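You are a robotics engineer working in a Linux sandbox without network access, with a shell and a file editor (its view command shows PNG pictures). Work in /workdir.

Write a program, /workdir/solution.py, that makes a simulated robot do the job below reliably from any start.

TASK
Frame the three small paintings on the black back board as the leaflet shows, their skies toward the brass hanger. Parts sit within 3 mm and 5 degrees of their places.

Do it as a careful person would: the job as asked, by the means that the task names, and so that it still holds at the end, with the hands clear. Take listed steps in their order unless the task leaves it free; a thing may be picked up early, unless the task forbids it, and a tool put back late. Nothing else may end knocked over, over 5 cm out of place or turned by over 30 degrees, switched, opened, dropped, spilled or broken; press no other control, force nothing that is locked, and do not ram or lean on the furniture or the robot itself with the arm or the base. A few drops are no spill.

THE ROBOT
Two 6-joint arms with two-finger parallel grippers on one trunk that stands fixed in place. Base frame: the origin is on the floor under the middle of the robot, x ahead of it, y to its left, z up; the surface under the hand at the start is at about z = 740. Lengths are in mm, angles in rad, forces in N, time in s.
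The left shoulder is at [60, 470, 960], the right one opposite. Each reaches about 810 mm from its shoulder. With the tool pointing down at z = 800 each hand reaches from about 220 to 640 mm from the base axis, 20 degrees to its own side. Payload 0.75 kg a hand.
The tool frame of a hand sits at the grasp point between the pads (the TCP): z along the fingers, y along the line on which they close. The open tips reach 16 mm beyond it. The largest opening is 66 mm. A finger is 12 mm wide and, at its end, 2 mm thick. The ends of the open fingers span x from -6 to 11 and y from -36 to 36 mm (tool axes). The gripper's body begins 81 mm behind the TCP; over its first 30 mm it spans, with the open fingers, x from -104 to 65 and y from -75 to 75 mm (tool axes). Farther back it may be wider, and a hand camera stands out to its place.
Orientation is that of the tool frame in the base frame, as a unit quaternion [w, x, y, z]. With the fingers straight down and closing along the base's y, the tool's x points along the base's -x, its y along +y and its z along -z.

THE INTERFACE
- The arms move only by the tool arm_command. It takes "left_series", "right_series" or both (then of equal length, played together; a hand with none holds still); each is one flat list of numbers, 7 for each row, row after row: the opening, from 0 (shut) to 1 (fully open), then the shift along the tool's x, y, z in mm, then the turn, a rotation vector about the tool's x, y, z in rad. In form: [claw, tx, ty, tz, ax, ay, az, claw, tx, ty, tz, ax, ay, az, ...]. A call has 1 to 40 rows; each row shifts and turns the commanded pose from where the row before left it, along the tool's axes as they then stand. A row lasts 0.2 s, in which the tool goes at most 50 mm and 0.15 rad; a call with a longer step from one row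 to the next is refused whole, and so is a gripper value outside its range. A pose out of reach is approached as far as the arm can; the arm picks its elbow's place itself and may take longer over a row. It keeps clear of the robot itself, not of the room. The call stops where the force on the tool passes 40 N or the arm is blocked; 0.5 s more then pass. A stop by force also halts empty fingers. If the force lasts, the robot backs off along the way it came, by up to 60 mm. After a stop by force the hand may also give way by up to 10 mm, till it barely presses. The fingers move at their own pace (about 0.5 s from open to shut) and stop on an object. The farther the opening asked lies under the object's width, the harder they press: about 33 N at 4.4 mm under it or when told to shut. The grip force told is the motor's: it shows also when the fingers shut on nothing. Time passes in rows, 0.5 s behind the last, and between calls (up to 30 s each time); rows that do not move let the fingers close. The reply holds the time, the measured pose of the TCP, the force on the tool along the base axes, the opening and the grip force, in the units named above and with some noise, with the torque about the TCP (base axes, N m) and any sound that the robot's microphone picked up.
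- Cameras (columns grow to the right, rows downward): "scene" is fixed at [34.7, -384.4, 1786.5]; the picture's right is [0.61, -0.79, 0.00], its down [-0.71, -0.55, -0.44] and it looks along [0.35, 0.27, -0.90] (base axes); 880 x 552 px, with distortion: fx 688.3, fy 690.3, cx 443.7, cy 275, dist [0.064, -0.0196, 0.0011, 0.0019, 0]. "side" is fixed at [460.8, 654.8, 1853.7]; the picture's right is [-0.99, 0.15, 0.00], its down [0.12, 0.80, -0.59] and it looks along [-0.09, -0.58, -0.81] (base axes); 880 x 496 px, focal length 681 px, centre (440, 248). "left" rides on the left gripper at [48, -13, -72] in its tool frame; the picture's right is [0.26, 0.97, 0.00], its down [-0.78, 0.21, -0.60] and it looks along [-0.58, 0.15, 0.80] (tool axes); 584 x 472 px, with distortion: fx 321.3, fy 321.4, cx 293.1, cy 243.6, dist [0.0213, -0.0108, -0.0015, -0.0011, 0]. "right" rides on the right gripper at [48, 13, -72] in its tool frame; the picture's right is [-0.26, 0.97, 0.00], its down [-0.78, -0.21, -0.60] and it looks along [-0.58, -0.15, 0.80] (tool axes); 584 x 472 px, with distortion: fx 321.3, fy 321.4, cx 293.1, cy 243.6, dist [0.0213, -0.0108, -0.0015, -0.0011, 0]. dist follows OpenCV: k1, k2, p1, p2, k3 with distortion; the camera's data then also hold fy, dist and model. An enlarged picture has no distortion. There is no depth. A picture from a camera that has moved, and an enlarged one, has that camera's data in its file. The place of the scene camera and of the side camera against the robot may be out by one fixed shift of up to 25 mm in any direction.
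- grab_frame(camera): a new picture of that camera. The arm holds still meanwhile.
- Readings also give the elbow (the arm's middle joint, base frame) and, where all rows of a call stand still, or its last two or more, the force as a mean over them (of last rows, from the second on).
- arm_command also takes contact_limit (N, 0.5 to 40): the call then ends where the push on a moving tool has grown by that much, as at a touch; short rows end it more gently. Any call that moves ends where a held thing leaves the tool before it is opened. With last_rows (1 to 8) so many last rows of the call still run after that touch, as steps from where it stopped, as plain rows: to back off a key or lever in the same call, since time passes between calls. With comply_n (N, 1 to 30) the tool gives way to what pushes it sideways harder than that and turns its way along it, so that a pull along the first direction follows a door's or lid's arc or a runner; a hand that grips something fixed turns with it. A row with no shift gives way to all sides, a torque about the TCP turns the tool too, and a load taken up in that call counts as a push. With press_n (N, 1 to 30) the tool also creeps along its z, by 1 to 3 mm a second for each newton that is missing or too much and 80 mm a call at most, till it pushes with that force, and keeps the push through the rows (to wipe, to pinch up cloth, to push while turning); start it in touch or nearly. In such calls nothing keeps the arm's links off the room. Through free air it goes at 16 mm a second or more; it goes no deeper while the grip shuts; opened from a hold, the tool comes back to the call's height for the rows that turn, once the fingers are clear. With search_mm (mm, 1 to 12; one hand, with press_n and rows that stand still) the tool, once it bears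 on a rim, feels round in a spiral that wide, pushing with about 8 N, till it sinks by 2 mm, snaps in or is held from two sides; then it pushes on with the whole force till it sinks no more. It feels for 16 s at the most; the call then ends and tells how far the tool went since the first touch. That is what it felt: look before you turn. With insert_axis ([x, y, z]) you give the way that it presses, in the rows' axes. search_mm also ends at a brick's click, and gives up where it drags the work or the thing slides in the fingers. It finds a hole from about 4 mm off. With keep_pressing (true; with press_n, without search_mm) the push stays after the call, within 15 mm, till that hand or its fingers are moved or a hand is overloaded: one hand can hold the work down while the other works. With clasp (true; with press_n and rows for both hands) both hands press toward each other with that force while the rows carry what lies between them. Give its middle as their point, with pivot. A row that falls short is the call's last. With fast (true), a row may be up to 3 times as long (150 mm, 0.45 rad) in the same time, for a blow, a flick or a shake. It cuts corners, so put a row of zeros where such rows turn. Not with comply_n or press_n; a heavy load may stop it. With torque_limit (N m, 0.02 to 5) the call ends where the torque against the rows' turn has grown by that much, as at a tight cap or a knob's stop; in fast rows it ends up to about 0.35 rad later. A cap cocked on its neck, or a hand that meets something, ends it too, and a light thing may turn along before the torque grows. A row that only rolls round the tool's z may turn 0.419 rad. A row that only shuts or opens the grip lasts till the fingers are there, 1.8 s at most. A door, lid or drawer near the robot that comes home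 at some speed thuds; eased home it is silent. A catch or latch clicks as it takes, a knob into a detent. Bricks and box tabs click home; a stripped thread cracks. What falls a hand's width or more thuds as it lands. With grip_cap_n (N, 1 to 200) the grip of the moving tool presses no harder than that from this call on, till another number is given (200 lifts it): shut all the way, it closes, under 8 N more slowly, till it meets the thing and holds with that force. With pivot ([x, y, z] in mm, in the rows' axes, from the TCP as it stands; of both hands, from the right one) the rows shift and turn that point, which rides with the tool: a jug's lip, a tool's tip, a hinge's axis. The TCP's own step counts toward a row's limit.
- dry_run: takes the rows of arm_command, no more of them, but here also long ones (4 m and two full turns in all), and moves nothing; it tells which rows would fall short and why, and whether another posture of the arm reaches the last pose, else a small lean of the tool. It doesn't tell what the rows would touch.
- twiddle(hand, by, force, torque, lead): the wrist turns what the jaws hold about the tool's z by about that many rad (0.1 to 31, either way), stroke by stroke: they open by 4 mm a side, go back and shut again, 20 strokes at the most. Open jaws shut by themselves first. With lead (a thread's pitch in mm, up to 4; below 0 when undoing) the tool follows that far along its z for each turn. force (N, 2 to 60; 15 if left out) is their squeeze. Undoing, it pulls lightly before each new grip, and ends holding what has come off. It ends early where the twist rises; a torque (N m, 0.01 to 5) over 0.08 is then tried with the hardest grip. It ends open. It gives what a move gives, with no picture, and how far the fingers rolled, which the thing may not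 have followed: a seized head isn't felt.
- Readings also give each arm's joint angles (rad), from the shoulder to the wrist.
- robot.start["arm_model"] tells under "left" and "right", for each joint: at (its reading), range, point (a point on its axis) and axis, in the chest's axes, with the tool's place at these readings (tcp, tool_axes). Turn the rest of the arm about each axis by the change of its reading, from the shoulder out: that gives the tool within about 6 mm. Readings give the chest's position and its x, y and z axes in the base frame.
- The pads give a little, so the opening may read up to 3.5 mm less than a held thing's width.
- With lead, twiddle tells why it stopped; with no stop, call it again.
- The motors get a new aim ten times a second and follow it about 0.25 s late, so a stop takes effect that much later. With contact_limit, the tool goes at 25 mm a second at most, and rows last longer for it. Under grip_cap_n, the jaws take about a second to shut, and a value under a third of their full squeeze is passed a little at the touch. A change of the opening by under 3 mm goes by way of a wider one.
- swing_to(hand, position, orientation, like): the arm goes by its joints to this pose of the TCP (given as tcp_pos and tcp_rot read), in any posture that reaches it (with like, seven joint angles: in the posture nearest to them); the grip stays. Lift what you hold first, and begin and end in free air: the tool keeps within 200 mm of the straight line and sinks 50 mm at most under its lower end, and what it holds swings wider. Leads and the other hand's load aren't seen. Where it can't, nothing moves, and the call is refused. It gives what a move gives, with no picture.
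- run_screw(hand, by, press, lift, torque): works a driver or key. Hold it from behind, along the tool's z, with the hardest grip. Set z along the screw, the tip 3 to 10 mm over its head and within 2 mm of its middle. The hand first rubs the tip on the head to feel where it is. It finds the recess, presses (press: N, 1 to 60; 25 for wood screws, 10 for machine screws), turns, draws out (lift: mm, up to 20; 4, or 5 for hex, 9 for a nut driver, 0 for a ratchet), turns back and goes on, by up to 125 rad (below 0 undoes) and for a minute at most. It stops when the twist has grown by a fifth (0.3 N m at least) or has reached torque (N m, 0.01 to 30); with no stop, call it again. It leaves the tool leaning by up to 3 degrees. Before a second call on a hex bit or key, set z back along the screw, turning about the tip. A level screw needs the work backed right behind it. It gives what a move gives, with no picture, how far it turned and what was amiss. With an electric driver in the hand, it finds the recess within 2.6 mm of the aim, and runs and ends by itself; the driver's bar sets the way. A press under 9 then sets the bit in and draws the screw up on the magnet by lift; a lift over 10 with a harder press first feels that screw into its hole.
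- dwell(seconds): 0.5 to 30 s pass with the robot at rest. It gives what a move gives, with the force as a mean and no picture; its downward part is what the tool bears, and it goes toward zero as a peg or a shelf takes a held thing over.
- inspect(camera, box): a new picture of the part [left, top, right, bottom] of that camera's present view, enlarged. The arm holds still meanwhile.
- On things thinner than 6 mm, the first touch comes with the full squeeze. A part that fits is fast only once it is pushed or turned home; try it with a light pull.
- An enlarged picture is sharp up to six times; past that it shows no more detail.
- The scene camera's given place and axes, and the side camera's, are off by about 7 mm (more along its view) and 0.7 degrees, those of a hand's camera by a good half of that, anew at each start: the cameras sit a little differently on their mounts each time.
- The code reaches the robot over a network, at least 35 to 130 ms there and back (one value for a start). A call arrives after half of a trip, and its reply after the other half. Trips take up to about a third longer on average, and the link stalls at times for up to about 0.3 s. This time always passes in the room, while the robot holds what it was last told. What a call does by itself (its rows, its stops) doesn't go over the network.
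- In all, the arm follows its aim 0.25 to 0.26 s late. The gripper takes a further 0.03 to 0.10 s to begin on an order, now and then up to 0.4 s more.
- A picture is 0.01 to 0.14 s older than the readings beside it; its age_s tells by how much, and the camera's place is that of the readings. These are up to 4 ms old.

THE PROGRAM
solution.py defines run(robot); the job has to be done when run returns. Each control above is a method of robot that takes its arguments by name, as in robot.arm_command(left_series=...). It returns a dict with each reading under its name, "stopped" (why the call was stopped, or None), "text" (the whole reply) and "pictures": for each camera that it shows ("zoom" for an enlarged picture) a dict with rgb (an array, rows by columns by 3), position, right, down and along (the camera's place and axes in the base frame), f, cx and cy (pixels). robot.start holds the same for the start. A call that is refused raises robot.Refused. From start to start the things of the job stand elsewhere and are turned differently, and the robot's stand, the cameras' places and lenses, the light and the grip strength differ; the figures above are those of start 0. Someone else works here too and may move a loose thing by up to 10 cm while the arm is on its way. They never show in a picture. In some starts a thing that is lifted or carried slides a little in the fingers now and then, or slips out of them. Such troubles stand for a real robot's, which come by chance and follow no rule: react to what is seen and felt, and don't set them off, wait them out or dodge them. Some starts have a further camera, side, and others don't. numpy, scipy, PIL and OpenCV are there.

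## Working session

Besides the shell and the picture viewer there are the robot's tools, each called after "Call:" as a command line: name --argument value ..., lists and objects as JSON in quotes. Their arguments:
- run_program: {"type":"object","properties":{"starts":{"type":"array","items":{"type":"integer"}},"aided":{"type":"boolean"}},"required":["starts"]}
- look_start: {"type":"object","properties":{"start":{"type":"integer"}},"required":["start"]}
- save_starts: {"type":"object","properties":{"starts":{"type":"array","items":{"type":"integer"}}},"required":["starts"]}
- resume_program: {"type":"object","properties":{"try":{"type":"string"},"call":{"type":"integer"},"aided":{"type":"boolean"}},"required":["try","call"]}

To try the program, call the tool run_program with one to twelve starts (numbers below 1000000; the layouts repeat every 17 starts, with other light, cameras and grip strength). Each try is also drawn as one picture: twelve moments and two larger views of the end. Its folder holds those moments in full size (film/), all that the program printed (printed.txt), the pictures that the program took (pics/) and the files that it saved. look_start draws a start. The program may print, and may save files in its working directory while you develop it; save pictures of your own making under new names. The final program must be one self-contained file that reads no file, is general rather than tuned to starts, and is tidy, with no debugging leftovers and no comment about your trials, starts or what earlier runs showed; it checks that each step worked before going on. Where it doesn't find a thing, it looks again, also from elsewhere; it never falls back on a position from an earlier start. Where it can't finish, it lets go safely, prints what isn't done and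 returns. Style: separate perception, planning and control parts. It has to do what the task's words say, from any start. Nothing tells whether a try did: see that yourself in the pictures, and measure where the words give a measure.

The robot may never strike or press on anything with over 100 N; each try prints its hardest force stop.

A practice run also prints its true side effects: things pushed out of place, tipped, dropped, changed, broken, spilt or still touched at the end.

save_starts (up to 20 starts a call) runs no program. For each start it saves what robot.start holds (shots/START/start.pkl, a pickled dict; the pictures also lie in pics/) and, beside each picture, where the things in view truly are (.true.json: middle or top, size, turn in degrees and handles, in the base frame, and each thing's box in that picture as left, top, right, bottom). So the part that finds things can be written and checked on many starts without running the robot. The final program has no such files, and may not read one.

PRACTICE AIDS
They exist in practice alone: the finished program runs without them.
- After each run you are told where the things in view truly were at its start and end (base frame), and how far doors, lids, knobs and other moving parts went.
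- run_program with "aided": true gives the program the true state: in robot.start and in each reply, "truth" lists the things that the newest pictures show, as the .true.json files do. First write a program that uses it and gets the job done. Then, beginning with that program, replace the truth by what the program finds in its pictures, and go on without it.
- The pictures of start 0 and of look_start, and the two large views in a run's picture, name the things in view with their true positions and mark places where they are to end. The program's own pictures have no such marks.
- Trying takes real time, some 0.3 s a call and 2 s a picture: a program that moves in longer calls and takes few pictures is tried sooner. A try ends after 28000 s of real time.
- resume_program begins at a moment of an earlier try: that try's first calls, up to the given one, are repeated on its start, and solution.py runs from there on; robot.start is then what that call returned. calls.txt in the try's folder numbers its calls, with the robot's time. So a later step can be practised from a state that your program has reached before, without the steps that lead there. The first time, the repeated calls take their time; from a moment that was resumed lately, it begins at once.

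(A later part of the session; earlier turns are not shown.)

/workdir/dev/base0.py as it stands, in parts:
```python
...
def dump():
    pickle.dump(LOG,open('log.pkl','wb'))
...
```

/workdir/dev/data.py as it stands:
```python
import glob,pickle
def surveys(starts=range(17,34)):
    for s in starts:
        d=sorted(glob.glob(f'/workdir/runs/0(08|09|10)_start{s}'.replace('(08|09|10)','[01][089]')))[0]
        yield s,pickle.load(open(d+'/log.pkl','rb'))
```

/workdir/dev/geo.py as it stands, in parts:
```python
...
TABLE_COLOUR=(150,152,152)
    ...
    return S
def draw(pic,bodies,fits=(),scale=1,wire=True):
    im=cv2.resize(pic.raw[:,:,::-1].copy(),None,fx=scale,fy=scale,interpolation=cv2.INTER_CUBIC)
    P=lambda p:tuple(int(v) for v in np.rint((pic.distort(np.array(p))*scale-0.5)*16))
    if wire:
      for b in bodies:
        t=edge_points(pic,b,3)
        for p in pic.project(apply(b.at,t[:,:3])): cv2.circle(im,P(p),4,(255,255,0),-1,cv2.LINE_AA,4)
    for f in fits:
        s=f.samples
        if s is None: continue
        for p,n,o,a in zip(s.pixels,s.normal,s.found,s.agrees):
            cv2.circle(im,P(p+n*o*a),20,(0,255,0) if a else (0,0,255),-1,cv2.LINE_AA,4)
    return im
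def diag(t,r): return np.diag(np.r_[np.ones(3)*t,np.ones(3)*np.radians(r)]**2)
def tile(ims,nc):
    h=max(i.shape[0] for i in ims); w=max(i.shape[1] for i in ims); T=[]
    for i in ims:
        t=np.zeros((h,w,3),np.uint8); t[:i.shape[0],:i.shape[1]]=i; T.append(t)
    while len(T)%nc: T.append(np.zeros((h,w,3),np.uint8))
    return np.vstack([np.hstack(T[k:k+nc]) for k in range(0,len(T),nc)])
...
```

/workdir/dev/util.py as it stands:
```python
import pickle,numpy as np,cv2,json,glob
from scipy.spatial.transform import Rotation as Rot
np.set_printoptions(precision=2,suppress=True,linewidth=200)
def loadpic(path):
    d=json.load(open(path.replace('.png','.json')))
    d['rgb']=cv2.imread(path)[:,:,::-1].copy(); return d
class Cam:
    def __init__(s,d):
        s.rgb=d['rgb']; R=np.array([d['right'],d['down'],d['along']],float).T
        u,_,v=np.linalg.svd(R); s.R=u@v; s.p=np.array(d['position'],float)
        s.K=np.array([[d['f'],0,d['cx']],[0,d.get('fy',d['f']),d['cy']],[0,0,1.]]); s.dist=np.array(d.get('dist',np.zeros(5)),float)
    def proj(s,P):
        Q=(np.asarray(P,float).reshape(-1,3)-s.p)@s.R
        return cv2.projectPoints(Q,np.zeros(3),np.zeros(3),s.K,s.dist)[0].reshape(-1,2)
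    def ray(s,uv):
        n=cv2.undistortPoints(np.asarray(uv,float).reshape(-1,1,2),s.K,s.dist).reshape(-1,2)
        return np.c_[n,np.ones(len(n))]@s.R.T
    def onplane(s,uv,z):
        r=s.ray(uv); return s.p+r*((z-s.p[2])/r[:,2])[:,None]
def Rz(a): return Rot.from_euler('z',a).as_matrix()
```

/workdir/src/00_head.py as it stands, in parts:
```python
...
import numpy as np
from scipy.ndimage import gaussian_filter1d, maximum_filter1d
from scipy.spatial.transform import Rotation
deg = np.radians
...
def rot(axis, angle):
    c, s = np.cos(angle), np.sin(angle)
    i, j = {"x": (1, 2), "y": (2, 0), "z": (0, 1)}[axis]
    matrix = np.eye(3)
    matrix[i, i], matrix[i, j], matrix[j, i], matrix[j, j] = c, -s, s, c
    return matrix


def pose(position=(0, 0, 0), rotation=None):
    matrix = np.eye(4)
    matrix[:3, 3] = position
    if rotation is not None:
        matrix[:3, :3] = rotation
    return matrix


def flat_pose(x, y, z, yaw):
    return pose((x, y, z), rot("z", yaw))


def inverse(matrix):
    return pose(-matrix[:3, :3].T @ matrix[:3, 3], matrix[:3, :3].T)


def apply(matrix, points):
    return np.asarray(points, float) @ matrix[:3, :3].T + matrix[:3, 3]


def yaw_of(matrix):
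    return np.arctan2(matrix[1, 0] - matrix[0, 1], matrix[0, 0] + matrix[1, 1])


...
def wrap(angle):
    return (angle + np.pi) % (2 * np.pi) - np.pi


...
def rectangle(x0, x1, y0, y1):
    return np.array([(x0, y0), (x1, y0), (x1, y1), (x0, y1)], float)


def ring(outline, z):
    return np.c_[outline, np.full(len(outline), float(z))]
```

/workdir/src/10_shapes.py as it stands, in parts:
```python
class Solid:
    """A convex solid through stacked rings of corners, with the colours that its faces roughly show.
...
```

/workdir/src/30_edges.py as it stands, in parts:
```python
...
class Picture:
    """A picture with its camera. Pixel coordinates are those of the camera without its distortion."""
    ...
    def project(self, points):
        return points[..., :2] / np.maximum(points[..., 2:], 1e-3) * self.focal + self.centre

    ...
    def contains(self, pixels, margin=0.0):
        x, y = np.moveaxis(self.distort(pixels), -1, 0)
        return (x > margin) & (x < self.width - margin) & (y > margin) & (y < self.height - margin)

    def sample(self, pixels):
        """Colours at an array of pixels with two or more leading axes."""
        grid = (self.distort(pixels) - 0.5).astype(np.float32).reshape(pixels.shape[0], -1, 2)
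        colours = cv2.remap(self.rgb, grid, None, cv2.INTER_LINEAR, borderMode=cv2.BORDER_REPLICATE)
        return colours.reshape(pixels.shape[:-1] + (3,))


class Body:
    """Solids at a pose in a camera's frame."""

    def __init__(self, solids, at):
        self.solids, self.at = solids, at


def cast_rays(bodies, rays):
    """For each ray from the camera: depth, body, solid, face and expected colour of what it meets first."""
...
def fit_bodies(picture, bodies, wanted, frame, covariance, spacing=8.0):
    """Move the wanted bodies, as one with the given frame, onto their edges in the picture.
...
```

View /workdir/v/a.png

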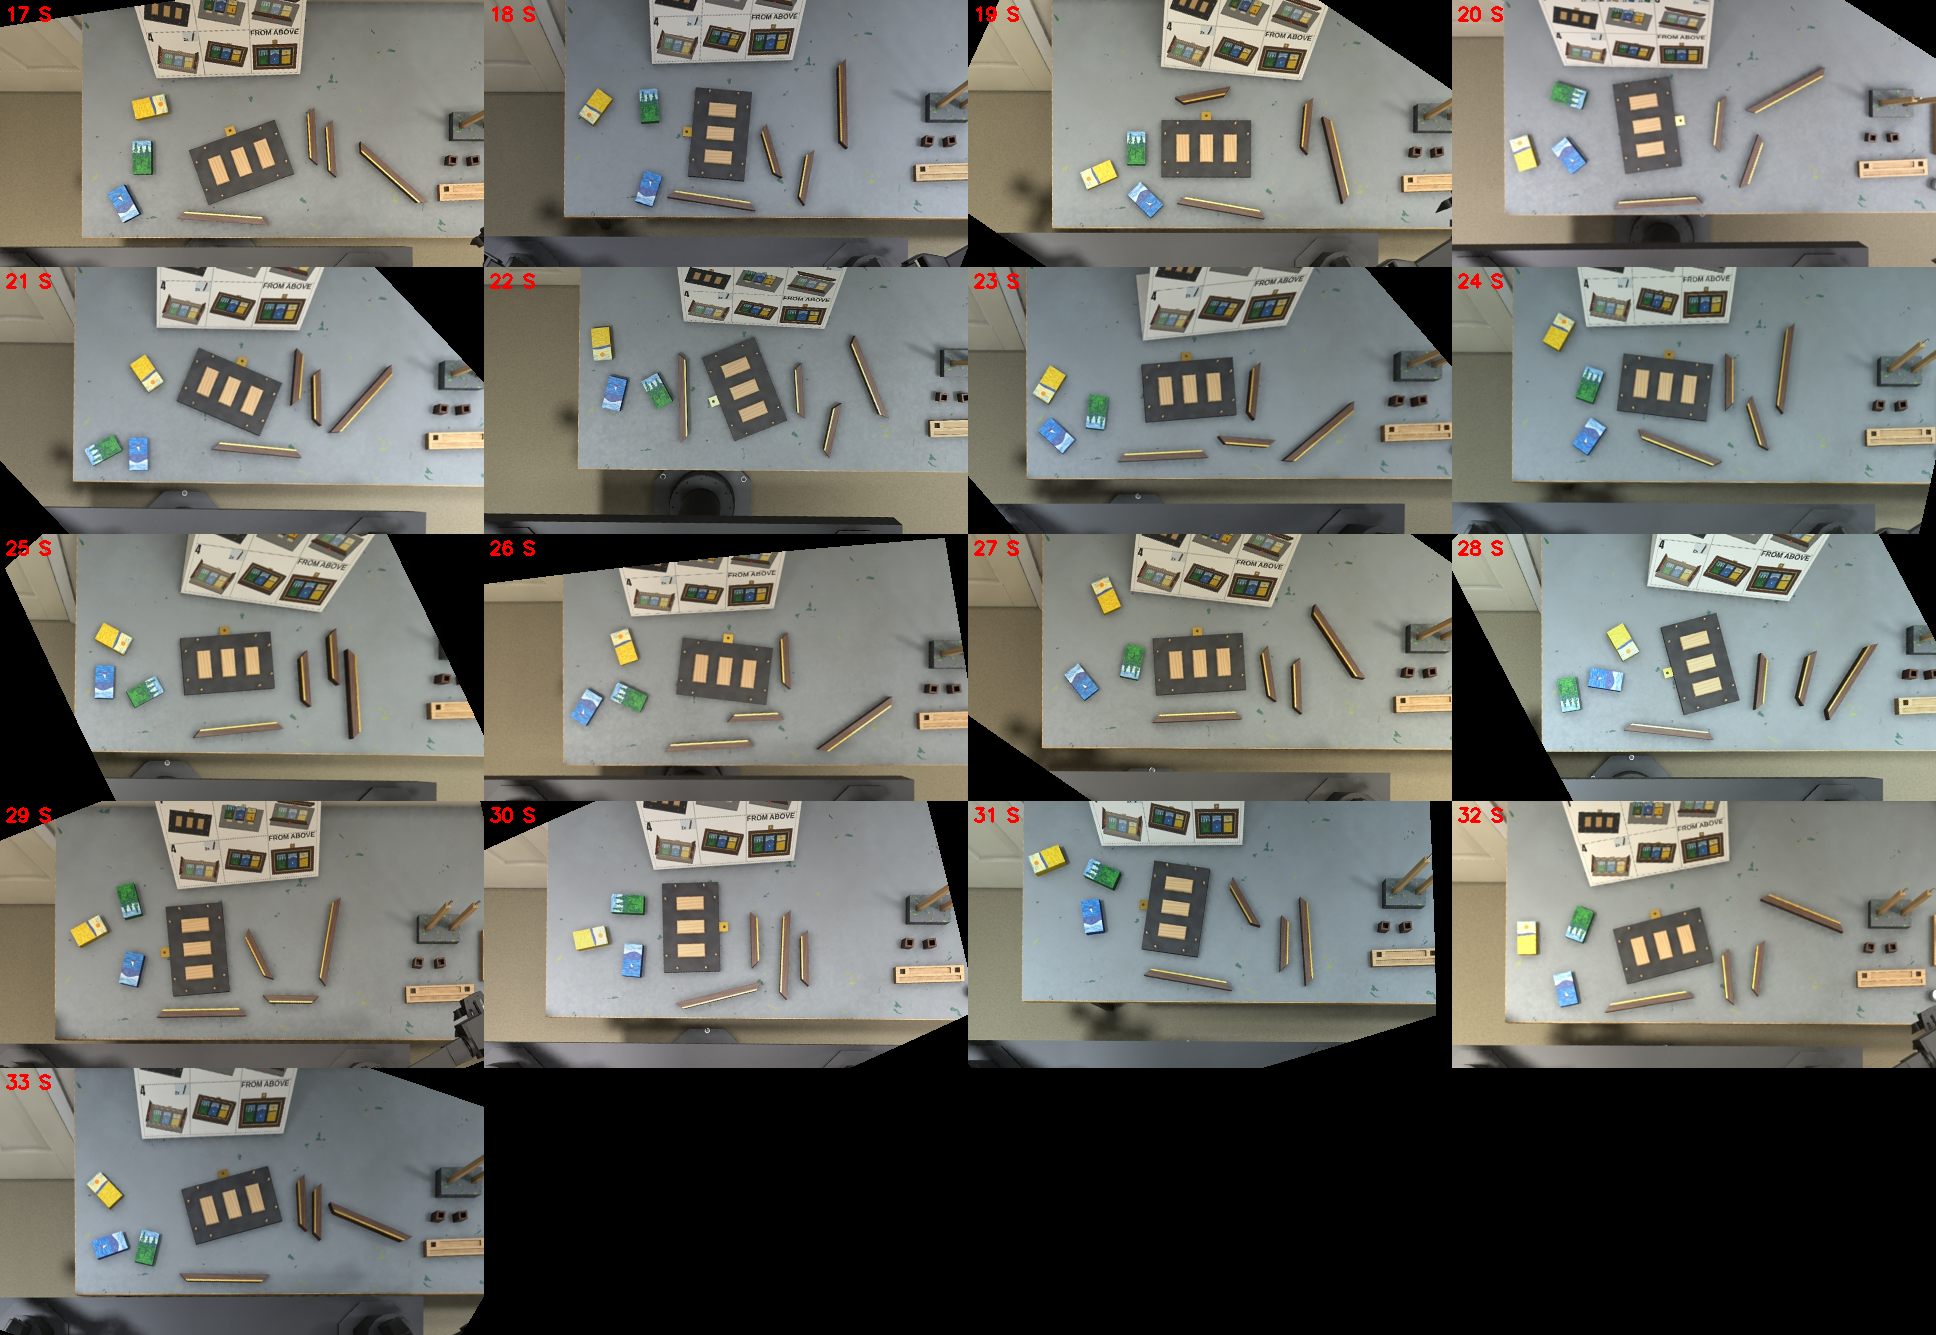

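```bash
cd /workdir/dev; cat > p2.py <<'EOF'
from geo import *
from data import *
def gains(pic):
    X,Y=np.meshgrid(np.arange(330,680,5.),np.arange(-550,330,5.),indexing='ij'); P=np.stack([X,Y,np.full_like(X,740)],-1)
    px=pic.project(apply(inverse(pic.told),P)); c=pic.sample(px)[pic.contains(px)]
    return np.array(TABLE_COLOUR)/np.median(c,0)
def rect(pic,at,hx,hy,z,res):
    xs=np.arange(-hx,hx,res)+res/2; ys=np.arange(-hy,hy,res)+res/2
    X,Y=np.meshgrid(xs,ys); P=np.stack([X,Y,np.full_like(X,z)],-1)
    return pic.sample(pic.project(apply(at,P)))
def painting(top,side,tex=None):
    R=rectangle(-48,48,-27,27)
    paint=None if tex is None else lambda p:tex[np.clip(((p[:,1]+27)/54*tex.shape[0]).astype(int),0,tex.shape[0]-1),np.clip(((p[:,0]+48)/96*tex.shape[1]).astype(int),0,tex.shape[1]-1)]
    return [Solid([ring(R,0),ring(R,18)],top,side,paint)]
C=dict(forest=((70,140,60),(15,55,15)),lake=((80,150,215),(15,35,80)),field=((250,215,70),(150,115,15)))
TEX={k:None for k in C}
L=list(surveys())
for it in range(2):
  ims=[]
  for nm in C:
    acc=[];sides=[]
    for s,log in L:
        e=dict(log)['scene']; pic=Picture(e['pictures']['scene']); g=gains(pic); pic=Picture(e['pictures']['scene'],g)
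        tr=[t for t in e['truth'] if nm in t['name']][0]
        at=inverse(pic.told)@flat_pose(*tr['centre'][:2],740,deg(tr['yaw']+90))
        f=fit_bodies(pic,[Body(painting(*C[nm],TEX[nm]),at)],[0],at,np.diag(np.r_[12,12,5,deg([.7,.7,1])]**2),4.0)
        if f.support>0.6:
            acc.append(rect(pic,f.at,48,27,18,1.))
            eye=inverse(f.at)[:3,3]
            for p,n in (((48,0,9),(1,0,0)),((-48,0,9),(-1,0,0)),((0,27,9),(0,1,0)),((0,-27,9),(0,-1,0))):
                if (eye/np.linalg.norm(eye))@n>0.3: sides.append(pic.sample(pic.project(apply(f.at,np.array([[p]]))))[0,0])
        if it and nm=='forest': print(s,g,round(f.support,2),end=';')
    m=np.median(acc,0); print(nm,len(acc),np.median(sides,0))
    TEX[nm]=cv2.resize(m[2:-2,2:-2],(8,2),interpolation=cv2.INTER_AREA)
    if it: print((np.rint(TEX[nm]/5)*5).astype(int).tolist())
    ims+=[cv2.resize(x.clip(0,255).astype(np.uint8)[:,:,::-1],(384,216),interpolation=cv2.INTER_NEAREST) for x in (m,TEX[nm])]
cv2.imwrite('../v/a.png',tile(ims,2))
EOF
python3 p2.py
```

```text
forest 11 [26.92 56.02 32.71]
lake 16 [22.79 43.26 78.93]
field 17 [105.12  86.11  24.78]
17 [1.04 1.06 1.13] 0.98;18 [1.21 1.17 1.13] 0.93;19 [0.98 0.97 1.02] 0.86;20 [0.93 0.93 0.91] 0.72;21 [0.99 0.96 0.96] 0.83;22 [1.15 1.1  1.1 ] 0.94;23 [1.21 1.13 1.12] 0.82;24 [1.18 1.06 1.05] 0.96;25 [1.03 1.01 1.05] 0.93;26 [1.04 1.05 1.11] 0.66;27 [1.05 1.05 1.13] 0.85;28 [0.93 0.85 0.84] 0.63;29 [1.11 1.13 1.19] 0.94;30 [0.96 0.95 0.95] 0.97;31 [1.13 1.03 1.01] 0.96;32 [0.96 0.95 1.02] 0.98;33 [1.31 1.22 1.2 ] 0.93;forest 17 [27.06 55.64 31.63]
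[[[85, 160, 90], [80, 145, 90], [80, 145, 90], [80, 145, 90], [80, 130, 110], [130, 165, 160], [165, 200, 210], [150, 195, 235]], [[85, 155, 90], [85, 150, 90], [75, 140, 90], [75, 135, 90], [80, 135, 100], [135, 175, 165], [150, 185, 185], [145, 190, 220]]]
lake 17 [22.75 43.29 78.99]
[[[100, 160, 230], [100, 150, 220], [115, 165, 230], [105, 165, 235], [115, 135, 195], [130, 145, 195], [195, 220, 250], [175, 215, 250]], [[100, 160, 230], [100, 150, 225], [110, 160, 225], [100, 155, 225], [115, 135, 195], [145, 160, 205], [200, 225, 255], [170, 210, 250]]]
field 17 [106.21  86.28  22.53]
[[[245, 220, 70], [250, 220, 75], [250, 220, 75], [250, 220, 75], [210, 195, 110], [210, 205, 185], [250, 230, 165], [240, 230, 185]], [[245, 220, 70], [245, 220, 70], [245, 215, 70], [250, 220, 75], [180, 170, 130], [230, 225, 190], [245, 225, 160], [230, 225, 190]]]
```

View /workdir/v/a.png

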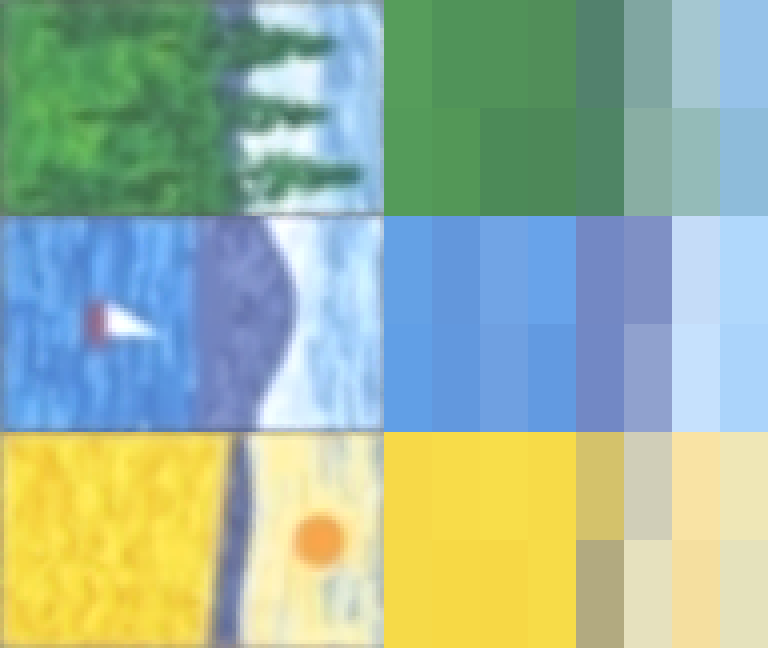

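```bash
cd /workdir; cat > src/15_things.py <<'EOF'

# ======================================================================================================
# Shapes of the things and of the fingers
# ======================================================================================================

TABLE = 740.0
TABLE_COLOUR = (150, 152, 152)
SLAB = 8.3
BLOCK_TOP = 15.6
PIN_TOP = 21.0
FINGER_TIP = 15.6


class Kind:
    """A kind of thing. Its frame sits under its middle, with x along its length."""

    def __init__(self, name, solids, half, height):
        self.name, self.solids, self.half, self.height = name, solids, np.array(half, float), height
        self.width = 2 * half[1]


def painting(name, side, borders, colours):
    """A painting with its sky toward +x; the colours are those of its bands between the borders."""
    outline = rectangle(-48, 48, -27, 27)

    def paint(points):
        return np.array(colours, float)[np.searchsorted(borders, points[:, 0])]

    return Kind(name, [Solid([ring(outline, 0), ring(outline, 18)], colours[0], side, paint)], (48, 27), 18.0)


def moulding(name, half):
    """A mitred moulding with its gold lip toward +y."""
    def mitred(y0, y1):
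        return np.array([(y0 + 11 - half, y0), (half - 11 - y0, y0), (half - 11 - y1, y1), (y1 + 11 - half, y1)])

    body, lip = mitred(-10.96, 10.96), mitred(6.12, 10.38)
    return Kind(name, [Solid([ring(body, 0), ring(body, 19)], (115, 85, 75), (50, 35, 28)),
                       Solid([ring(lip, 19), ring(lip, 20.6)], (240, 205, 105), (150, 110, 35))], (half, 11), 20.6)


def back_board():
    """The board with its hanger toward +y, three blocks and eight pins."""
    slab, hanger = rectangle(-132.9, 132.9, -83.9, 83.9), rectangle(-14, 14, 83.9, 110)
    solids = [Solid([ring(slab, 0), ring(slab, SLAB)], (70, 68, 68), (30, 30, 30)),
              Solid([ring(hanger, 0), ring(hanger, 3.2)], (190, 145, 50))]
    for x in (-70, 0, 70):
        foot, top = rectangle(x - 19.65, x + 19.65, -40.7, 40.7), rectangle(x - 17.85, x + 17.85, -38.9, 38.9)
        solids.append(Solid([ring(foot, SLAB), ring(foot, 12.9), ring(top, BLOCK_TOP)],
                            (235, 190, 135), (150, 110, 70), faint=(0,)))
    angles = np.arange(10) * np.pi / 5
    circle = np.c_[np.cos(angles), np.sin(angles)]
    for place, signs in itertools.product(((85, 73), (122, 42)), itertools.product((-1, 1), repeat=2)):
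        centre = np.multiply(place, signs)
        solids.append(Solid([ring(centre + radius * circle, z) for radius, z in ((3, SLAB), (3, 16.8), (2.25, 18.4))],
                            (215, 170, 120), (190, 145, 100), faint=(0,)))
    return Kind("back board", solids, (133, 84), PIN_TOP)


def fingers(opening):
    """The two finger wedges in the tool's frame, then two rough solids for what the fingers' roots hide."""
    dark, solids = (35, 35, 33), []
    tip, root = rectangle(-2.35, 7.6, 0, 1.78), rectangle(-20.25, 17.78, 4.91, 24.03)
    for sign in (1, -1):
        solids.append(Solid([ring((outline + (0, opening / 2)) * (1, sign), z)
                             for outline, z in ((tip, FINGER_TIP), (root, -35))], dark, dark))
    x, z = np.array([(18, -33), (24.5, -38), (27.5, -46), (26, -55), (22, -75), (-26, -75), (-27, -50), (-19.5, -33)]).T
    for sign in (1, -1):
        solids.append(Solid([np.c_[x, np.full(len(x), sign * (opening / 2 + y)), z] for y in (5, 26)],
                            dark, dark, faint=(0, 1)))
    return solids


BOARD = back_board()
FOREST = painting("forest painting", (27, 56, 32), (12, 18, 34),
                  ((80, 148, 88), (90, 120, 135), (170, 202, 205), (150, 195, 230)))
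LAKE = painting("lake painting", (23, 43, 79), (1, 18), ((100, 158, 228), (115, 132, 195), (190, 220, 250)))
FIELD = painting("field painting", (106, 86, 23), (7, 14), ((250, 220, 73), (120, 130, 160), (243, 230, 180)))
LONG = moulding("long moulding", 131.8)
SHORT = moulding("short moulding", 82.9)
PAINTINGS = (FOREST, LAKE, FIELD)

# The leaflet's steps: each lists its parts with their places in the board's frame.
STEPS = (
    [(kind, flat_pose(x, 0, SLAB, deg(90))) for kind, x in zip(PAINTINGS, (-70, 0, 70))],
    [(LONG, flat_pose(0, -73, SLAB, 0)), (LONG, flat_pose(0, 73, SLAB, deg(180)))],
    [(SHORT, flat_pose(-122, 0, SLAB, deg(-90))), (SHORT, flat_pose(122, 0, SLAB, deg(90)))],
)

CAMERA_MOUNT = {
    "left": pose((48.2, -12.7, -73.2), Rotation.from_rotvec([-0.5441, -0.4186, 1.2652]).as_matrix()),
    "right": pose((48.4, 12.9, -72.9), Rotation.from_rotvec([-0.4477, -0.5830, 1.7601]).as_matrix()),
}
EOF
cat > src/35_search.py <<'EOF'

# ======================================================================================================
# Perception: searching a picture for things, and for the free part of the table
# ======================================================================================================

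CELL = 3.0


def spread(shift, turn):
    """A covariance of steps from their standard deviations in mm and degrees."""
    return np.diag(np.r_[np.ones(3) * shift, deg(np.ones(3) * turn)] ** 2)


def features(colours):
    red, green, blue = np.moveaxis(np.float32(colours) - np.float32(TABLE_COLOUR), -1, 0)
    return np.stack([(red + green + blue) / 4, red - green, 0.8 * (blue - (red + green) / 2)], -1)


def plane_points(frame, xs, ys):
    """A grid in the frame's x-y plane, with x along the columns."""
    x, y = np.meshgrid(xs, ys)
    return apply(frame, np.stack([x, y, np.zeros_like(x)], -1))


def top_view(picture, frame, xs, ys, covers=()):
    """The picture as it lies on a plane given in the camera's frame, and where it shows that plane."""
    fine = [np.stack([v - CELL / 4, v + CELL / 4], -1).ravel() for v in (xs, ys)]
    colours = cv2.resize(picture.sample(picture.project(plane_points(frame, *fine))), (len(xs), len(ys)),
                         interpolation=cv2.INTER_AREA)
    points = plane_points(frame, xs, ys)
    seen = picture.contains(picture.project(points), 1) & (points[..., 2] > 20)
    if covers and seen.any():
        seen[seen] = cast_rays(covers, points[seen])[0] > 0.9
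    return colours, seen


def table_gains(picture, camera, bodies):
    """Gains that give the table its usual colour in this picture."""
    x, y = np.meshgrid(np.arange(5.0, picture.width, 10), np.arange(5.0, picture.height, 10))
    pixels = np.c_[x.ravel(), y.ravel()]
    rays = picture.rays(pixels)
    down = rays @ camera[:3, :3].T
    spots = camera[:3, 3] + down * ((TABLE - camera[2, 3]) / np.minimum(down[:, 2:], -1e-3))
    bare = (np.abs(spots[:, 0] - 480) < 200) & (np.abs(spots[:, 1] + 120) < 480) & np.isinf(cast_rays(bodies, rays)[0])
    colours = picture.sample(pixels[:, None])[bare, 0] + 1.0
    colours = colours[(np.ptp(colours, axis=1) < 0.3 * colours.mean(1)) & (colours.mean(1) > 50)]
    if len(colours) < 40:
        return np.ones(3)
    return np.array(TABLE_COLOUR) / np.median(colours, 0)


def template_of(kind):
    """The kind's features as seen from straight above, with a margin of table."""
    xs, ys = (CELL / 3 * np.arange(-3 * n - 1, 3 * n + 2) for n in np.ceil(kind.half / CELL).astype(int) + 4)
    above = inverse(pose((0, 0, 1e5), np.diag([1.0, -1, -1])))
    rays = plane_points(above, xs, ys).reshape(-1, 3)
    colours = cast_rays([Body(kind.solids, above)], rays / rays[:, 2:])[2].reshape(len(ys), len(xs), 3)
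    small = cv2.resize(features(colours), (len(xs) // 3, len(ys) // 3), interpolation=cv2.INTER_AREA)
    return cv2.GaussianBlur(small, (0, 0), 0.8)


def candidates(picture, camera, kinds, centre, radius, covers=()):
    """For each kind, the flat poses within the radius at which the picture looks most like it, best first."""
    count = int((radius + 150) / CELL)
    axis = CELL * np.arange(-count, count + 1)
    colours, seen = top_view(picture, inverse(camera) @ pose((centre[0], centre[1], TABLE + 16)), axis, axis, covers)
    view = cv2.GaussianBlur(features(colours) * seen[..., None], (0, 0), 0.7)
    view += np.random.default_rng(0).normal(0, 4, view.shape).astype(np.float32)
    templates, found = {kind: template_of(kind) for kind in kinds}, {kind: [] for kind in kinds}
    rows, columns = np.nonzero(seen)
    if len(rows) < 50:
        return found
    visible = np.c_[columns, rows][::7] - count
    for yaw in deg(np.arange(0, 180, 6)):
        turn = rot("z", yaw)[:2, :2]
        low, high = np.floor((visible @ turn).min(0)) - 25, np.ceil((visible @ turn).max(0)) + 25
        low, high = np.maximum(low, -count), np.minimum(high, count)
        turned = cv2.warpAffine(view, np.c_[turn, turn @ low + count], tuple(np.maximum(high - low + 1, 100).astype(int)),
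                                flags=cv2.INTER_LINEAR | cv2.WARP_INVERSE_MAP, borderMode=cv2.BORDER_REFLECT)
        for kind, flip in itertools.product(kinds, (1, -1)):
            template = np.ascontiguousarray(templates[kind][::flip, ::flip])
            score = cv2.matchTemplate(turned, template, cv2.TM_CCOEFF_NORMED)
            peaks = (score > 0.35) & (score >= cv2.dilate(score, np.ones((11, 11), np.uint8)))
            for row, column in zip(*np.nonzero(peaks)):
                shift = CELL * turn @ (low + (column, row) + (np.array(template.shape[1::-1]) - 1) / 2)
                if np.hypot(*shift) < radius:
                    found[kind].append((score[row, column], *(shift + centre[:2]), yaw + np.pi * (flip < 0)))
    for kind in kinds:
        kept = []
        for _, x, y, yaw in sorted(found[kind], reverse=True):
            if len(kept) < 8 and all(np.hypot(x - other[0, 3], y - other[1, 3]) > 20 for other in kept):
                kept.append(flat_pose(x, y, TABLE, yaw))
        found[kind] = kept
    return found


def likeness(picture, bodies, index, kind):
    """How well the colours on and around a body agree with its model (1 at best), and the share in view."""
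    xs, ys = (np.linspace(-half - 7, half + 7, int(np.clip(half, 14, 36))) for half in kind.half)
    pixels = picture.project(plane_points(raised_along(bodies[index].at, 0.8 * kind.height), xs, ys)).reshape(-1, 2)
    _, owner, expected = cast_rays(bodies, picture.rays(pixels))
    usable = picture.contains(pixels, 1) & ~np.isin(owner[:, 0], [b for b, body in enumerate(bodies) if body.cover])
    if usable.sum() < 30:
        return 0.0, 0.0
    shown, expected = features(picture.sample(pixels[:, None])[usable, 0]), features(expected[usable])
    shown, expected = shown - shown.mean(0), expected - expected.mean(0)
    return (shown * expected).sum() / (np.linalg.norm(shown) * np.linalg.norm(expected) + 1e-6), usable.mean()


def raised_along(matrix, height):
    return matrix @ pose((0, 0, height))
EOF
python3 - <<'EOF'
import re
s=open('/workdir/src/30_edges.py').read()
s=s.replace('''    """Solids at a pose in a camera's frame."""

    def __init__(self, solids, at):
        self.solids, self.at = solids, at''','''    """Solids at a pose in a camera's frame. A cover is a body that only hides others."""

    def __init__(self, solids, at, cover=False):
        self.solids, self.at, self.cover = solids, at, cover''')
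open('/workdir/src/30_edges.py','w').write(s)
EOF
cat > dev/lib.py <<'EOF'
import sys,glob,pickle,time; sys.path.insert(0,'/workdir/dev')
for _f in sorted(glob.glob('/workdir/src/*.py')): exec(compile(open(_f).read(),_f,'exec'))
from data import *
np.set_printoptions(precision=2,suppress=True,linewidth=200)
_s=open('/workdir/dev/geo.py').read(); exec(_s[_s.index('def draw('):_s.index('MOUNTS=')])
def truth_of(tr):
    n=tr['name']; k=BOARD if 'back' in n else LONG if 'long' in n else SHORT if 'short f' in n else {p.name:p for p in PAINTINGS}.get(n)
    if k is None: return None,None
    T=flat_pose(*tr['centre'][:2],tr['foot_top_z'][0],deg(tr['yaw']))
    return k,(T@pose((0,-13,0)) if k is BOARD else T@flat_pose(0,0,0,deg(90)) if k in PAINTINGS else T)
KINDS=(BOARD,FOREST,LAKE,FIELD,LONG,SHORT)
EOF
cat > dev/p3.py <<'EOF'
from lib import *
out=[]
for s,log in surveys():
  for cam in ('scene','side'):
    e=dict(log)[cam]; pic=Picture(e['pictures'][cam]); pic=Picture(e['pictures'][cam],table_gains(pic,pic.told,[]))
    TR=[truth_of(t) for t in dict(log)['scene']['truth']]
    t0=time.time(); C=candidates(pic,pic.told,KINDS,np.array([480,-120]),620); t1=time.time()
    for k in KINDS:
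        for i,c in enumerate(C[k][:5 if k in (LONG,SHORT) else 2]):
            for fl in (0,1):
                at=inverse(pic.told)@c@flat_pose(0,0,0,fl*np.pi); b=[Body(k.solids,at)]
                f=fit_bodies(pic,b,[0],at,spread((4,4,8),(.7,.7,2.5)),4.0); lk=likeness(pic,b,0,k); T=pic.told@f.at
                ok=any(kk is k and np.linalg.norm(T[:2,3]-t[:2,3])<40 and abs(wrap(yaw_of(T)-yaw_of(t)))<.1 for kk,t in TR)
                near=any(kk is k and np.linalg.norm(T[:2,3]-t[:2,3])<40 for kk,t in TR)
                out.append((s,cam,k.name,i,fl,ok,near,f.support,f.count,*lk))
    if s==17: print(t1-t0,time.time()-t1)
pickle.dump(out,open('p3.pkl','wb'))
for cam in ('scene','side'):
  for k in KINDS:
    o=[x for x in out if x[2]==k.name and x[1]==cam]; A=lambda c:np.array([x[7:] for x in o if c(x)]).reshape(-1,4)
    g,w,n=A(lambda x:x[5]),A(lambda x:x[6] and not x[5]),A(lambda x:not x[6])
    print(cam,k.name,len(g),'rank',max(x[3] for x in o if x[5]),'flipped',sum(x[4] for x in o if x[5]),'good min',g.min(0)[[0,2,3]],'med',np.median(g,0)[[0,2]],'flip max',w.max(0,initial=0)[[0,2]],'other max',n.max(0,initial=0)[[0,2]],'prod',(g[:,0]*g[:,2]).min().round(2),(w[:,0]*w[:,2]).max(initial=0).round(2),(n[:,0]*n[:,2]).max(initial=0).round(2))
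EOF
cd dev; time python3 p3.py
```

```text
11.031498670578003 1.2247424125671387
11.291642665863037 1.0515110492706299
scene back board 17 rank 0 flipped 0 good min [0.92 0.92 1.  ] med [1.   0.96] flip max [0.92 0.95] other max [0.55 0.6 ] prod 0.86 0.86 0.33
scene forest painting 21 rank 1 flipped 4 good min [0.23 0.   1.  ] med [0.93 0.8 ] flip max [0.72 0.7 ] other max [0.6 0.7] prod 0.0 0.41 0.42
scene lake painting 18 rank 1 flipped 1 good min [0.45 0.12 1.  ] med [1.   0.85] flip max [0.92 0.69] other max [0.71 0.65] prod 0.05 0.41 0.42
scene field painting 20 rank 1 flipped 3 good min [0.37 0.01 1.  ] med [0.97 0.88] flip max [0.89 0.83] other max [0.59 0.84] prod 0.0 0.51 0.4
scene long moulding 31 rank 1 flipped 4 good min [0.82 0.29 1.  ] med [1.   0.81] flip max [0.91 0.52] other max [0.92 0.59] prod 0.25 0.46 0.47
scene short moulding 33 rank 4 flipped 4 good min [0.87 0.68 1.  ] med [1.   0.84] flip max [0.89 0.52] other max [0.98 0.8 ] prod 0.59 0.41 0.74
side back board 16 rank 0 flipped 1 good min [0.43 0.49 1.  ] med [0.99 0.94] flip max [0.95 0.95] other max [0.62 0.6 ] prod 0.21 0.89 0.35
side forest painting 17 rank 1 flipped 1 good min [0.36 0.12 1.  ] med [0.99 0.83] flip max [0.83 0.73] other max [0.66 0.73] prod 0.04 0.45 0.45
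side lake painting 16 rank 1 flipped 2 good min [ 0.38 -0.05  1.  ] med [1.   0.86] flip max [0.95 0.7 ] other max [0.8  0.72] prod -0.02 0.45 0.56
side field painting 13 rank 1 flipped 1 good min [ 0.57 -0.04  1.  ] med [0.98 0.87] flip max [0.97 0.79] other max [0.65 0.8 ] prod -0.02 0.49 0.51
side long moulding 37 rank 4 flipped 10 good min [0.43 0.15 0.94] med [1.   0.86] flip max [0.95 0.58] other max [1.   0.83] prod 0.07 0.5 0.8
side short moulding 27 rank 4 flipped 16 good min [0.8  0.72 1.  ] med [1.   0.88] flip max [0.88 0.63] other max [0.97 0.83] prod 0.58 0.51 0.78
real	6m10.519s
user	6m35.796s
sys	0m2.244s
```

```bash
cd /workdir; python3 - <<'EOF'
s=open('/workdir/src/35_search.py').read()
a=s.index('def template_of(kind):'); b=s.index('def likeness(')
s=s[:a]+'''def template_of(kind):
    """The kind's features as seen from straight above with a margin of table, less their mean, then a mask."""
    xs, ys = (CELL / 4 * (np.arange(8 * n + 4) - 4 * n - 1.5) for n in np.ceil(kind.bounds / CELL).astype(int) + 3)
    above = inverse(pose((0, 0, 1e5), np.diag([1.0, -1, -1])))
    rays = plane_points(above, xs, ys).reshape(-1, 3)
    colours = cast_rays([Body(kind.solids, above)], rays / rays[:, 2:])[2].reshape(len(ys), len(xs), 3)
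    small = cv2.resize(features(colours), (len(xs) // 4, len(ys) // 4), interpolation=cv2.INTER_AREA)
    small = cv2.GaussianBlur(small, (0, 0), 0.6)
    return np.dstack([small - small.mean((0, 1)), np.ones(small.shape[:2], np.float32)])


def correlation(spectra, shape, template, yaw):
    """The normalised correlation of a top view with the template turned by yaw, and by yaw plus half a turn."""
    reach = int(np.hypot(*template.shape[:2]) / 2) + 1
    turn = rot("z", -yaw)[:2, :2]
    middle = (np.array(template.shape[1::-1]) - 1) / 2
    turned = cv2.warpAffine(template, np.c_[turn, middle - turn @ (reach, reach)], (2 * reach + 1,) * 2,
                            flags=cv2.INTER_LINEAR | cv2.WARP_INVERSE_MAP)
    layers = np.zeros((4, *shape), np.float32)
    index = np.arange(-reach, reach + 1)
    layers[:, index[:, None], index] = np.moveaxis(turned, -1, 0)
    own, area = rfft2(layers), turned[..., 3].sum()
    sums = irfft2(spectra * own[3], shape)
    energy = np.maximum(sums[3] - (sums[:3] ** 2).sum(0) / area, 0) + 60 * area
    products = irfft2([(spectra[:3] * own[:3].conj()).sum(0), (spectra[:3] * own[:3]).sum(0)], shape)
    return products / np.sqrt(energy * (turned[..., :3] ** 2).sum())


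def candidates(picture, camera, kinds, area, covers=()):
    """For each kind, the flat poses in the area (x0, x1, y0, y1) where the picture looks most like it."""
    xs, ys = (low - 140 + CELL * np.arange(next_fast_len(int((high - low + 280) / CELL), real=True))
              for low, high in (area[:2], area[2:]))
    colours, seen = top_view(picture, inverse(camera) @ pose((0, 0, TABLE + 16)), xs, ys, covers)
    view = np.moveaxis(cv2.GaussianBlur(features(colours) * seen[..., None], (0, 0), 0.5), -1, 0)
    spectra = rfft2(np.r_[view, (view ** 2).sum(0, keepdims=True)])
    inside = ((xs >= area[0]) & (xs <= area[1]))[None] & ((ys >= area[2]) & (ys <= area[3]))[:, None]
    yaws, found = deg(np.arange(0, 180, 5)), {}
    for kind in kinds:
        template = template_of(kind)
        scores = np.stack([correlation(spectra, seen.shape, template, yaw) for yaw in yaws], 1)
        scores = scores.reshape(-1, *seen.shape)
        best = scores.max(0) * inside
        rows, columns = np.nonzero((best > 0.33) & (best >= cv2.dilate(best, np.ones((9, 9), np.uint8))))
        order = np.argsort(-best[rows, columns])[:3 if kind in PAINTINGS or kind is BOARD else 8]
        found[kind] = [flat_pose(xs[column], ys[row], TABLE, deg(5) * scores[:, row, column].argmax())
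                       for row, column in zip(rows[order], columns[order])]
    return found


'''+s[b:]
s=s.replace('CELL = 3.0','CELL = 4.0').replace("for half in kind.half)\n    pixels","for half in kind.bounds)\n    pixels")
open('/workdir/src/35_search.py','w').write(s)
s=open('/workdir/src/15_things.py').read()
s=s.replace("        self.width = 2 * half[1]\n","        self.bounds = np.abs(np.concatenate([solid.corners for solid in solids])[:, :2]).max(0)\n")
open('/workdir/src/15_things.py','w').write(s)
s=open('/workdir/src/00_head.py').read()
s=s.replace("from scipy.ndimage","from scipy.fft import irfft2, next_fast_len, rfft2\nfrom scipy.ndimage")
open('/workdir/src/00_head.py','w').write(s)
EOF
cat > dev/p3.py <<'EOF'
from lib import *
out=[]
for s,log in surveys():
  for cam in sys.argv[1:]:
    e=dict(log)[cam]; pic=Picture(e['pictures'][cam]); pic=Picture(e['pictures'][cam],table_gains(pic,pic.told,[]))
    TR=[truth_of(t) for t in dict(log)['scene']['truth']]
    t0=time.time(); C=candidates(pic,pic.told,KINDS,(170,820,-720,520)); t1=time.time(); line=''; taken=[]
    for k in KINDS:
        H=[]
        for i,c in enumerate(C[k]):
            for fl in (0,1):
                at=inverse(pic.told)@c@flat_pose(0,0,0,fl*np.pi); b=[Body(k.solids,at)]
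                f=fit_bodies(pic,b,[0],at,spread((4,4,8),(.7,.7,2.5)),4.0); lk=likeness(pic,b,0,k); T=pic.told@f.at
                ok=any(kk is k and np.linalg.norm(T[:2,3]-t[:2,3])<45 and abs(wrap(yaw_of(T)-yaw_of(t)))<.1 for kk,t in TR)
                H.append((f.support*lk[0],ok,T,f.support,lk[0],i))
        H.sort(key=lambda h:-h[0]); n=0; line+=' '+k.name[:3]
        over=lambda T:any((np.abs(apply(inverse(t),T[:3,3])[:2])<kk.half+8).all() for kk,t in taken)
        for h in H:
            if over(h[2]): continue
            if n<(2 if k in (LONG,SHORT) else 1): line+=' %.2f%s'%(h[0],'' if h[1] else 'X'); taken.append((k,h[2])); n+=1
            else: line+='(%.2f)'%h[0]; break
    print(s,cam,line,'%.1f %.1f'%(t1-t0,time.time()-t1))
EOF
cd dev; export OMP_NUM_THREADS=1; (python3 p3.py scene > a.txt & python3 p3.py side > b.txt; wait); cat a.txt b.txt
```

```text
17 scene  bac 0.95 for 0.79(0.26) lak 0.83 fie 0.85 lon 0.76 0.56(0.37) sho 0.87 0.72(0.26) 1.1 1.4
18 scene  bac 0.96 for 0.78(0.18) lak 0.86 fie 0.87 lon 0.88 0.81(0.35) sho 0.85 0.85(0.15) 0.9 1.4
19 scene  bac 0.97 for 0.78(0.17) lak 0.86 fie 0.86 lon 0.79 0.79(0.33) sho 0.89 0.88(0.30) 0.9 1.4
20 scene  bac 0.86 for 0.56(0.02) lak 0.77 fie 0.81 lon 0.61 0.32X(0.30) sho 0.75 0.21X(0.20) 0.8 1.2
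21 scene  bac 0.96 for 0.70(0.19) lak 0.84(0.22) fie 0.85 lon 0.78 0.63(0.35) sho 0.84 0.84(0.15) 0.9 1.3
22 scene  bac 0.84 for 0.76(0.00) lak 0.84 fie 0.82 lon 0.74 0.64(0.36) sho 0.72 0.70(0.11) 0.8 1.7
23 scene  bac 0.97 for 0.67(0.07) lak 0.75 fie 0.84 lon 0.75 0.66(0.38) sho 0.87 0.86(0.26) 0.9 1.3
24 scene  bac 0.96 for 0.84 lak 0.84 fie 0.86 lon 0.86 0.75(0.31) sho 0.81 0.72 0.9 1.5
25 scene  bac 0.96 for 0.80 lak 0.85(0.28) fie 0.87 lon 0.90 0.83(0.33) sho 0.91 0.90(0.17) 1.0 1.6
26 scene  bac 0.93 for 0.57 lak 0.81 fie 0.88 lon 0.79 0.71(0.35) sho 0.75 0.69(0.26) 0.9 1.5
27 scene  bac 0.97 for 0.73(0.21) lak 0.87 fie 0.87 lon 0.90 0.76(0.32) sho 0.86 0.82(0.26) 0.9 1.4
28 scene  bac 0.90 for 0.63(0.11) lak 0.83(0.19) fie 0.84 lon 0.90 0.53(0.29) sho 0.91 0.88(0.31) 0.8 1.3
29 scene  bac 0.96 for 0.81(0.22) lak 0.88 fie 0.86 lon 0.85 0.84(0.35) sho 0.84 0.75(0.29) 0.8 1.3
30 scene  bac 0.96 for 0.81(0.21) lak 0.87(0.27) fie 0.87 lon 0.85 0.78(0.37) sho 0.82 0.80(0.36) 0.9 1.5
31 scene  bac 0.94 for 0.82 lak 0.86(0.15) fie 0.88 lon 0.88 0.83(0.47) sho 0.91 0.89(0.27) 0.8 1.6
32 scene  bac 0.96 for 0.79 lak 0.85(0.08) fie 0.74 lon 0.83 0.68(0.33) sho 0.83 0.70(0.16) 0.8 1.2
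33 scene  bac 0.97 for 0.78(0.08) lak 0.82 fie 0.89 lon 0.90 0.83(0.40) sho 0.87 0.76(0.36) 0.8 1.5
17 side  bac for 0.12X(0.05) lak 0.12X fie 0.82 lon 0.87 0.41X(0.30) sho 0.89 0.21X(0.19) 0.9 1.0
18 side  bac 0.93 for 0.84(0.03) lak 0.87 fie 0.88 lon 0.91 0.87(0.30) sho 0.89 0.88(0.32) 0.9 1.4
19 side  bac 0.93 for 0.84(0.15) lak 0.69 fie 0.33 lon 0.81X 0.80(0.35) sho 0.82 0.78(0.23) 0.9 1.8
20 side  bac 0.31X for 0.86(0.17) lak 0.22X(0.13) fie 0.20X(0.03) lon 0.81 0.77X(0.37) sho 0.28X 0.21X 0.9 0.8
21 side  bac 0.94 for 0.81(0.19) lak 0.84(0.23) fie 0.86 lon 0.87 0.45(0.34) sho 0.89 0.87(0.27) 0.9 1.2
22 side  bac 0.91 for 0.80(0.01) lak 0.86 fie 0.87 lon 0.85 0.82(0.20) sho 0.87 0.87(0.17) 0.9 1.3
23 side  bac 0.94 for 0.86(0.13) lak 0.88(0.07) fie 0.88 lon 0.92 0.89(0.47) sho 0.93 0.88(0.26) 0.8 1.5
24 side  bac 0.95 for 0.83(0.00) lak 0.87 fie 0.83 lon 0.90 0.56(0.37) sho 0.91 0.35(0.29) 0.9 1.9
25 side  bac 0.91 for 0.82(0.01) lak 0.89(0.12) fie 0.87 lon 0.86 0.79(0.38) sho 0.87 0.87 1.0 1.7
26 side  bac 0.92 for 0.78 lak 0.12X(0.09) fie 0.86 lon 0.90 0.81(0.31) sho 0.89 0.87(0.18) 0.8 1.7
27 side  bac 0.94 for 0.80 lak 0.87 fie 0.78 lon 0.90 0.90(0.30) sho 0.91 0.88(0.16) 0.8 1.7
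28 side  bac 0.88 for 0.82 lak 0.86(0.14) fie 0.87 lon 0.90 0.84(0.24) sho 0.85 0.82(0.16) 0.8 1.3
29 side  bac 0.96 for 0.85(0.14) lak 0.87 fie 0.88 lon 0.87 0.77(0.35) sho 0.89 0.86 0.8 1.6
30 side  bac 0.92 for 0.81(0.00) lak 0.84(0.13) fie 0.34X lon 0.93 0.85(0.39) sho 0.94 0.93 0.8 1.9
31 side  bac 0.93 for 0.80(0.01) lak 0.88(0.12) fie 0.89 lon 0.90 0.89(0.37) sho 0.93 0.83 0.8 1.5
32 side  bac 0.94 for 0.78 lak 0.86(0.10) fie lon 0.87 0.87(0.27) sho 0.87 0.85(0.20) 0.8 1.9
33 side  bac 0.21X for 0.39(0.12) lak 0.83 fie 0.89 lon 0.85 0.52(0.23) sho 0.81 0.55(0.20) 0.8 1.2
```

```bash
cd /workdir/dev; cat > p4.py <<'EOF'
from lib import *
ims=[]
for s,cam in ((20,'scene'),(19,'side'),(20,'side'),(28,'scene')):
    log=next(surveys([s]))[1]
    e=dict(log)[cam]; pic=Picture(e['pictures'][cam]); pic=Picture(e['pictures'][cam],table_gains(pic,pic.told,[]))
    C=candidates(pic,pic.told,KINDS,(170,820,-720,520)); F=[]
    for k in (LONG,):
        for i,c in enumerate(C[k][:4]):
            for fl in (0,1):
                at=inverse(pic.told)@c@flat_pose(0,0,0,fl*np.pi); b=[Body(k.solids,at)]
                f=fit_bodies(pic,b,[0],at,spread((4,4,8),(.7,.7,2.5)),4.0); lk=likeness(pic,b,0,k); T=pic.told@f.at
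                if s==20 and cam=='scene': print(c[:2,3],np.degrees(yaw_of(c)).round(),fl,T[:3,3],round(f.support,2),round(lk[0],2))
                if f.support*lk[0]>0.3: F.append(f)
    ims.append(draw(pic,[],F))
cv2.imwrite('../v/a.png',tile(ims,2))
EOF
python3 p4.py
```

```text
[ 626. -400.] 120.0 0 [ 633.13 -400.75  746.07] 0.84 0.29
[ 626. -400.] 120.0 1 [ 628.56 -398.46  739.39] 0.91 0.06
[294. -16.] -85.0 0 [295.34 -12.46 741.05] 0.98 0.62
[294. -16.] -85.0 1 [287.98 -15.57 745.32] 0.82 0.24
[ 566. -204.] -5.0 0 [ 568.53 -205.6   739.9 ] 0.68 0.48
[ 566. -204.] -5.0 1 [ 565.78 -209.09  741.54] 0.54 0.16
[ 530. -200.] -5.0 0 [ 529.85 -201.34  740.51] 0.62 0.47
[ 530. -200.] -5.0 1 [ 529.44 -205.82  741.84] 0.41 0.15
```

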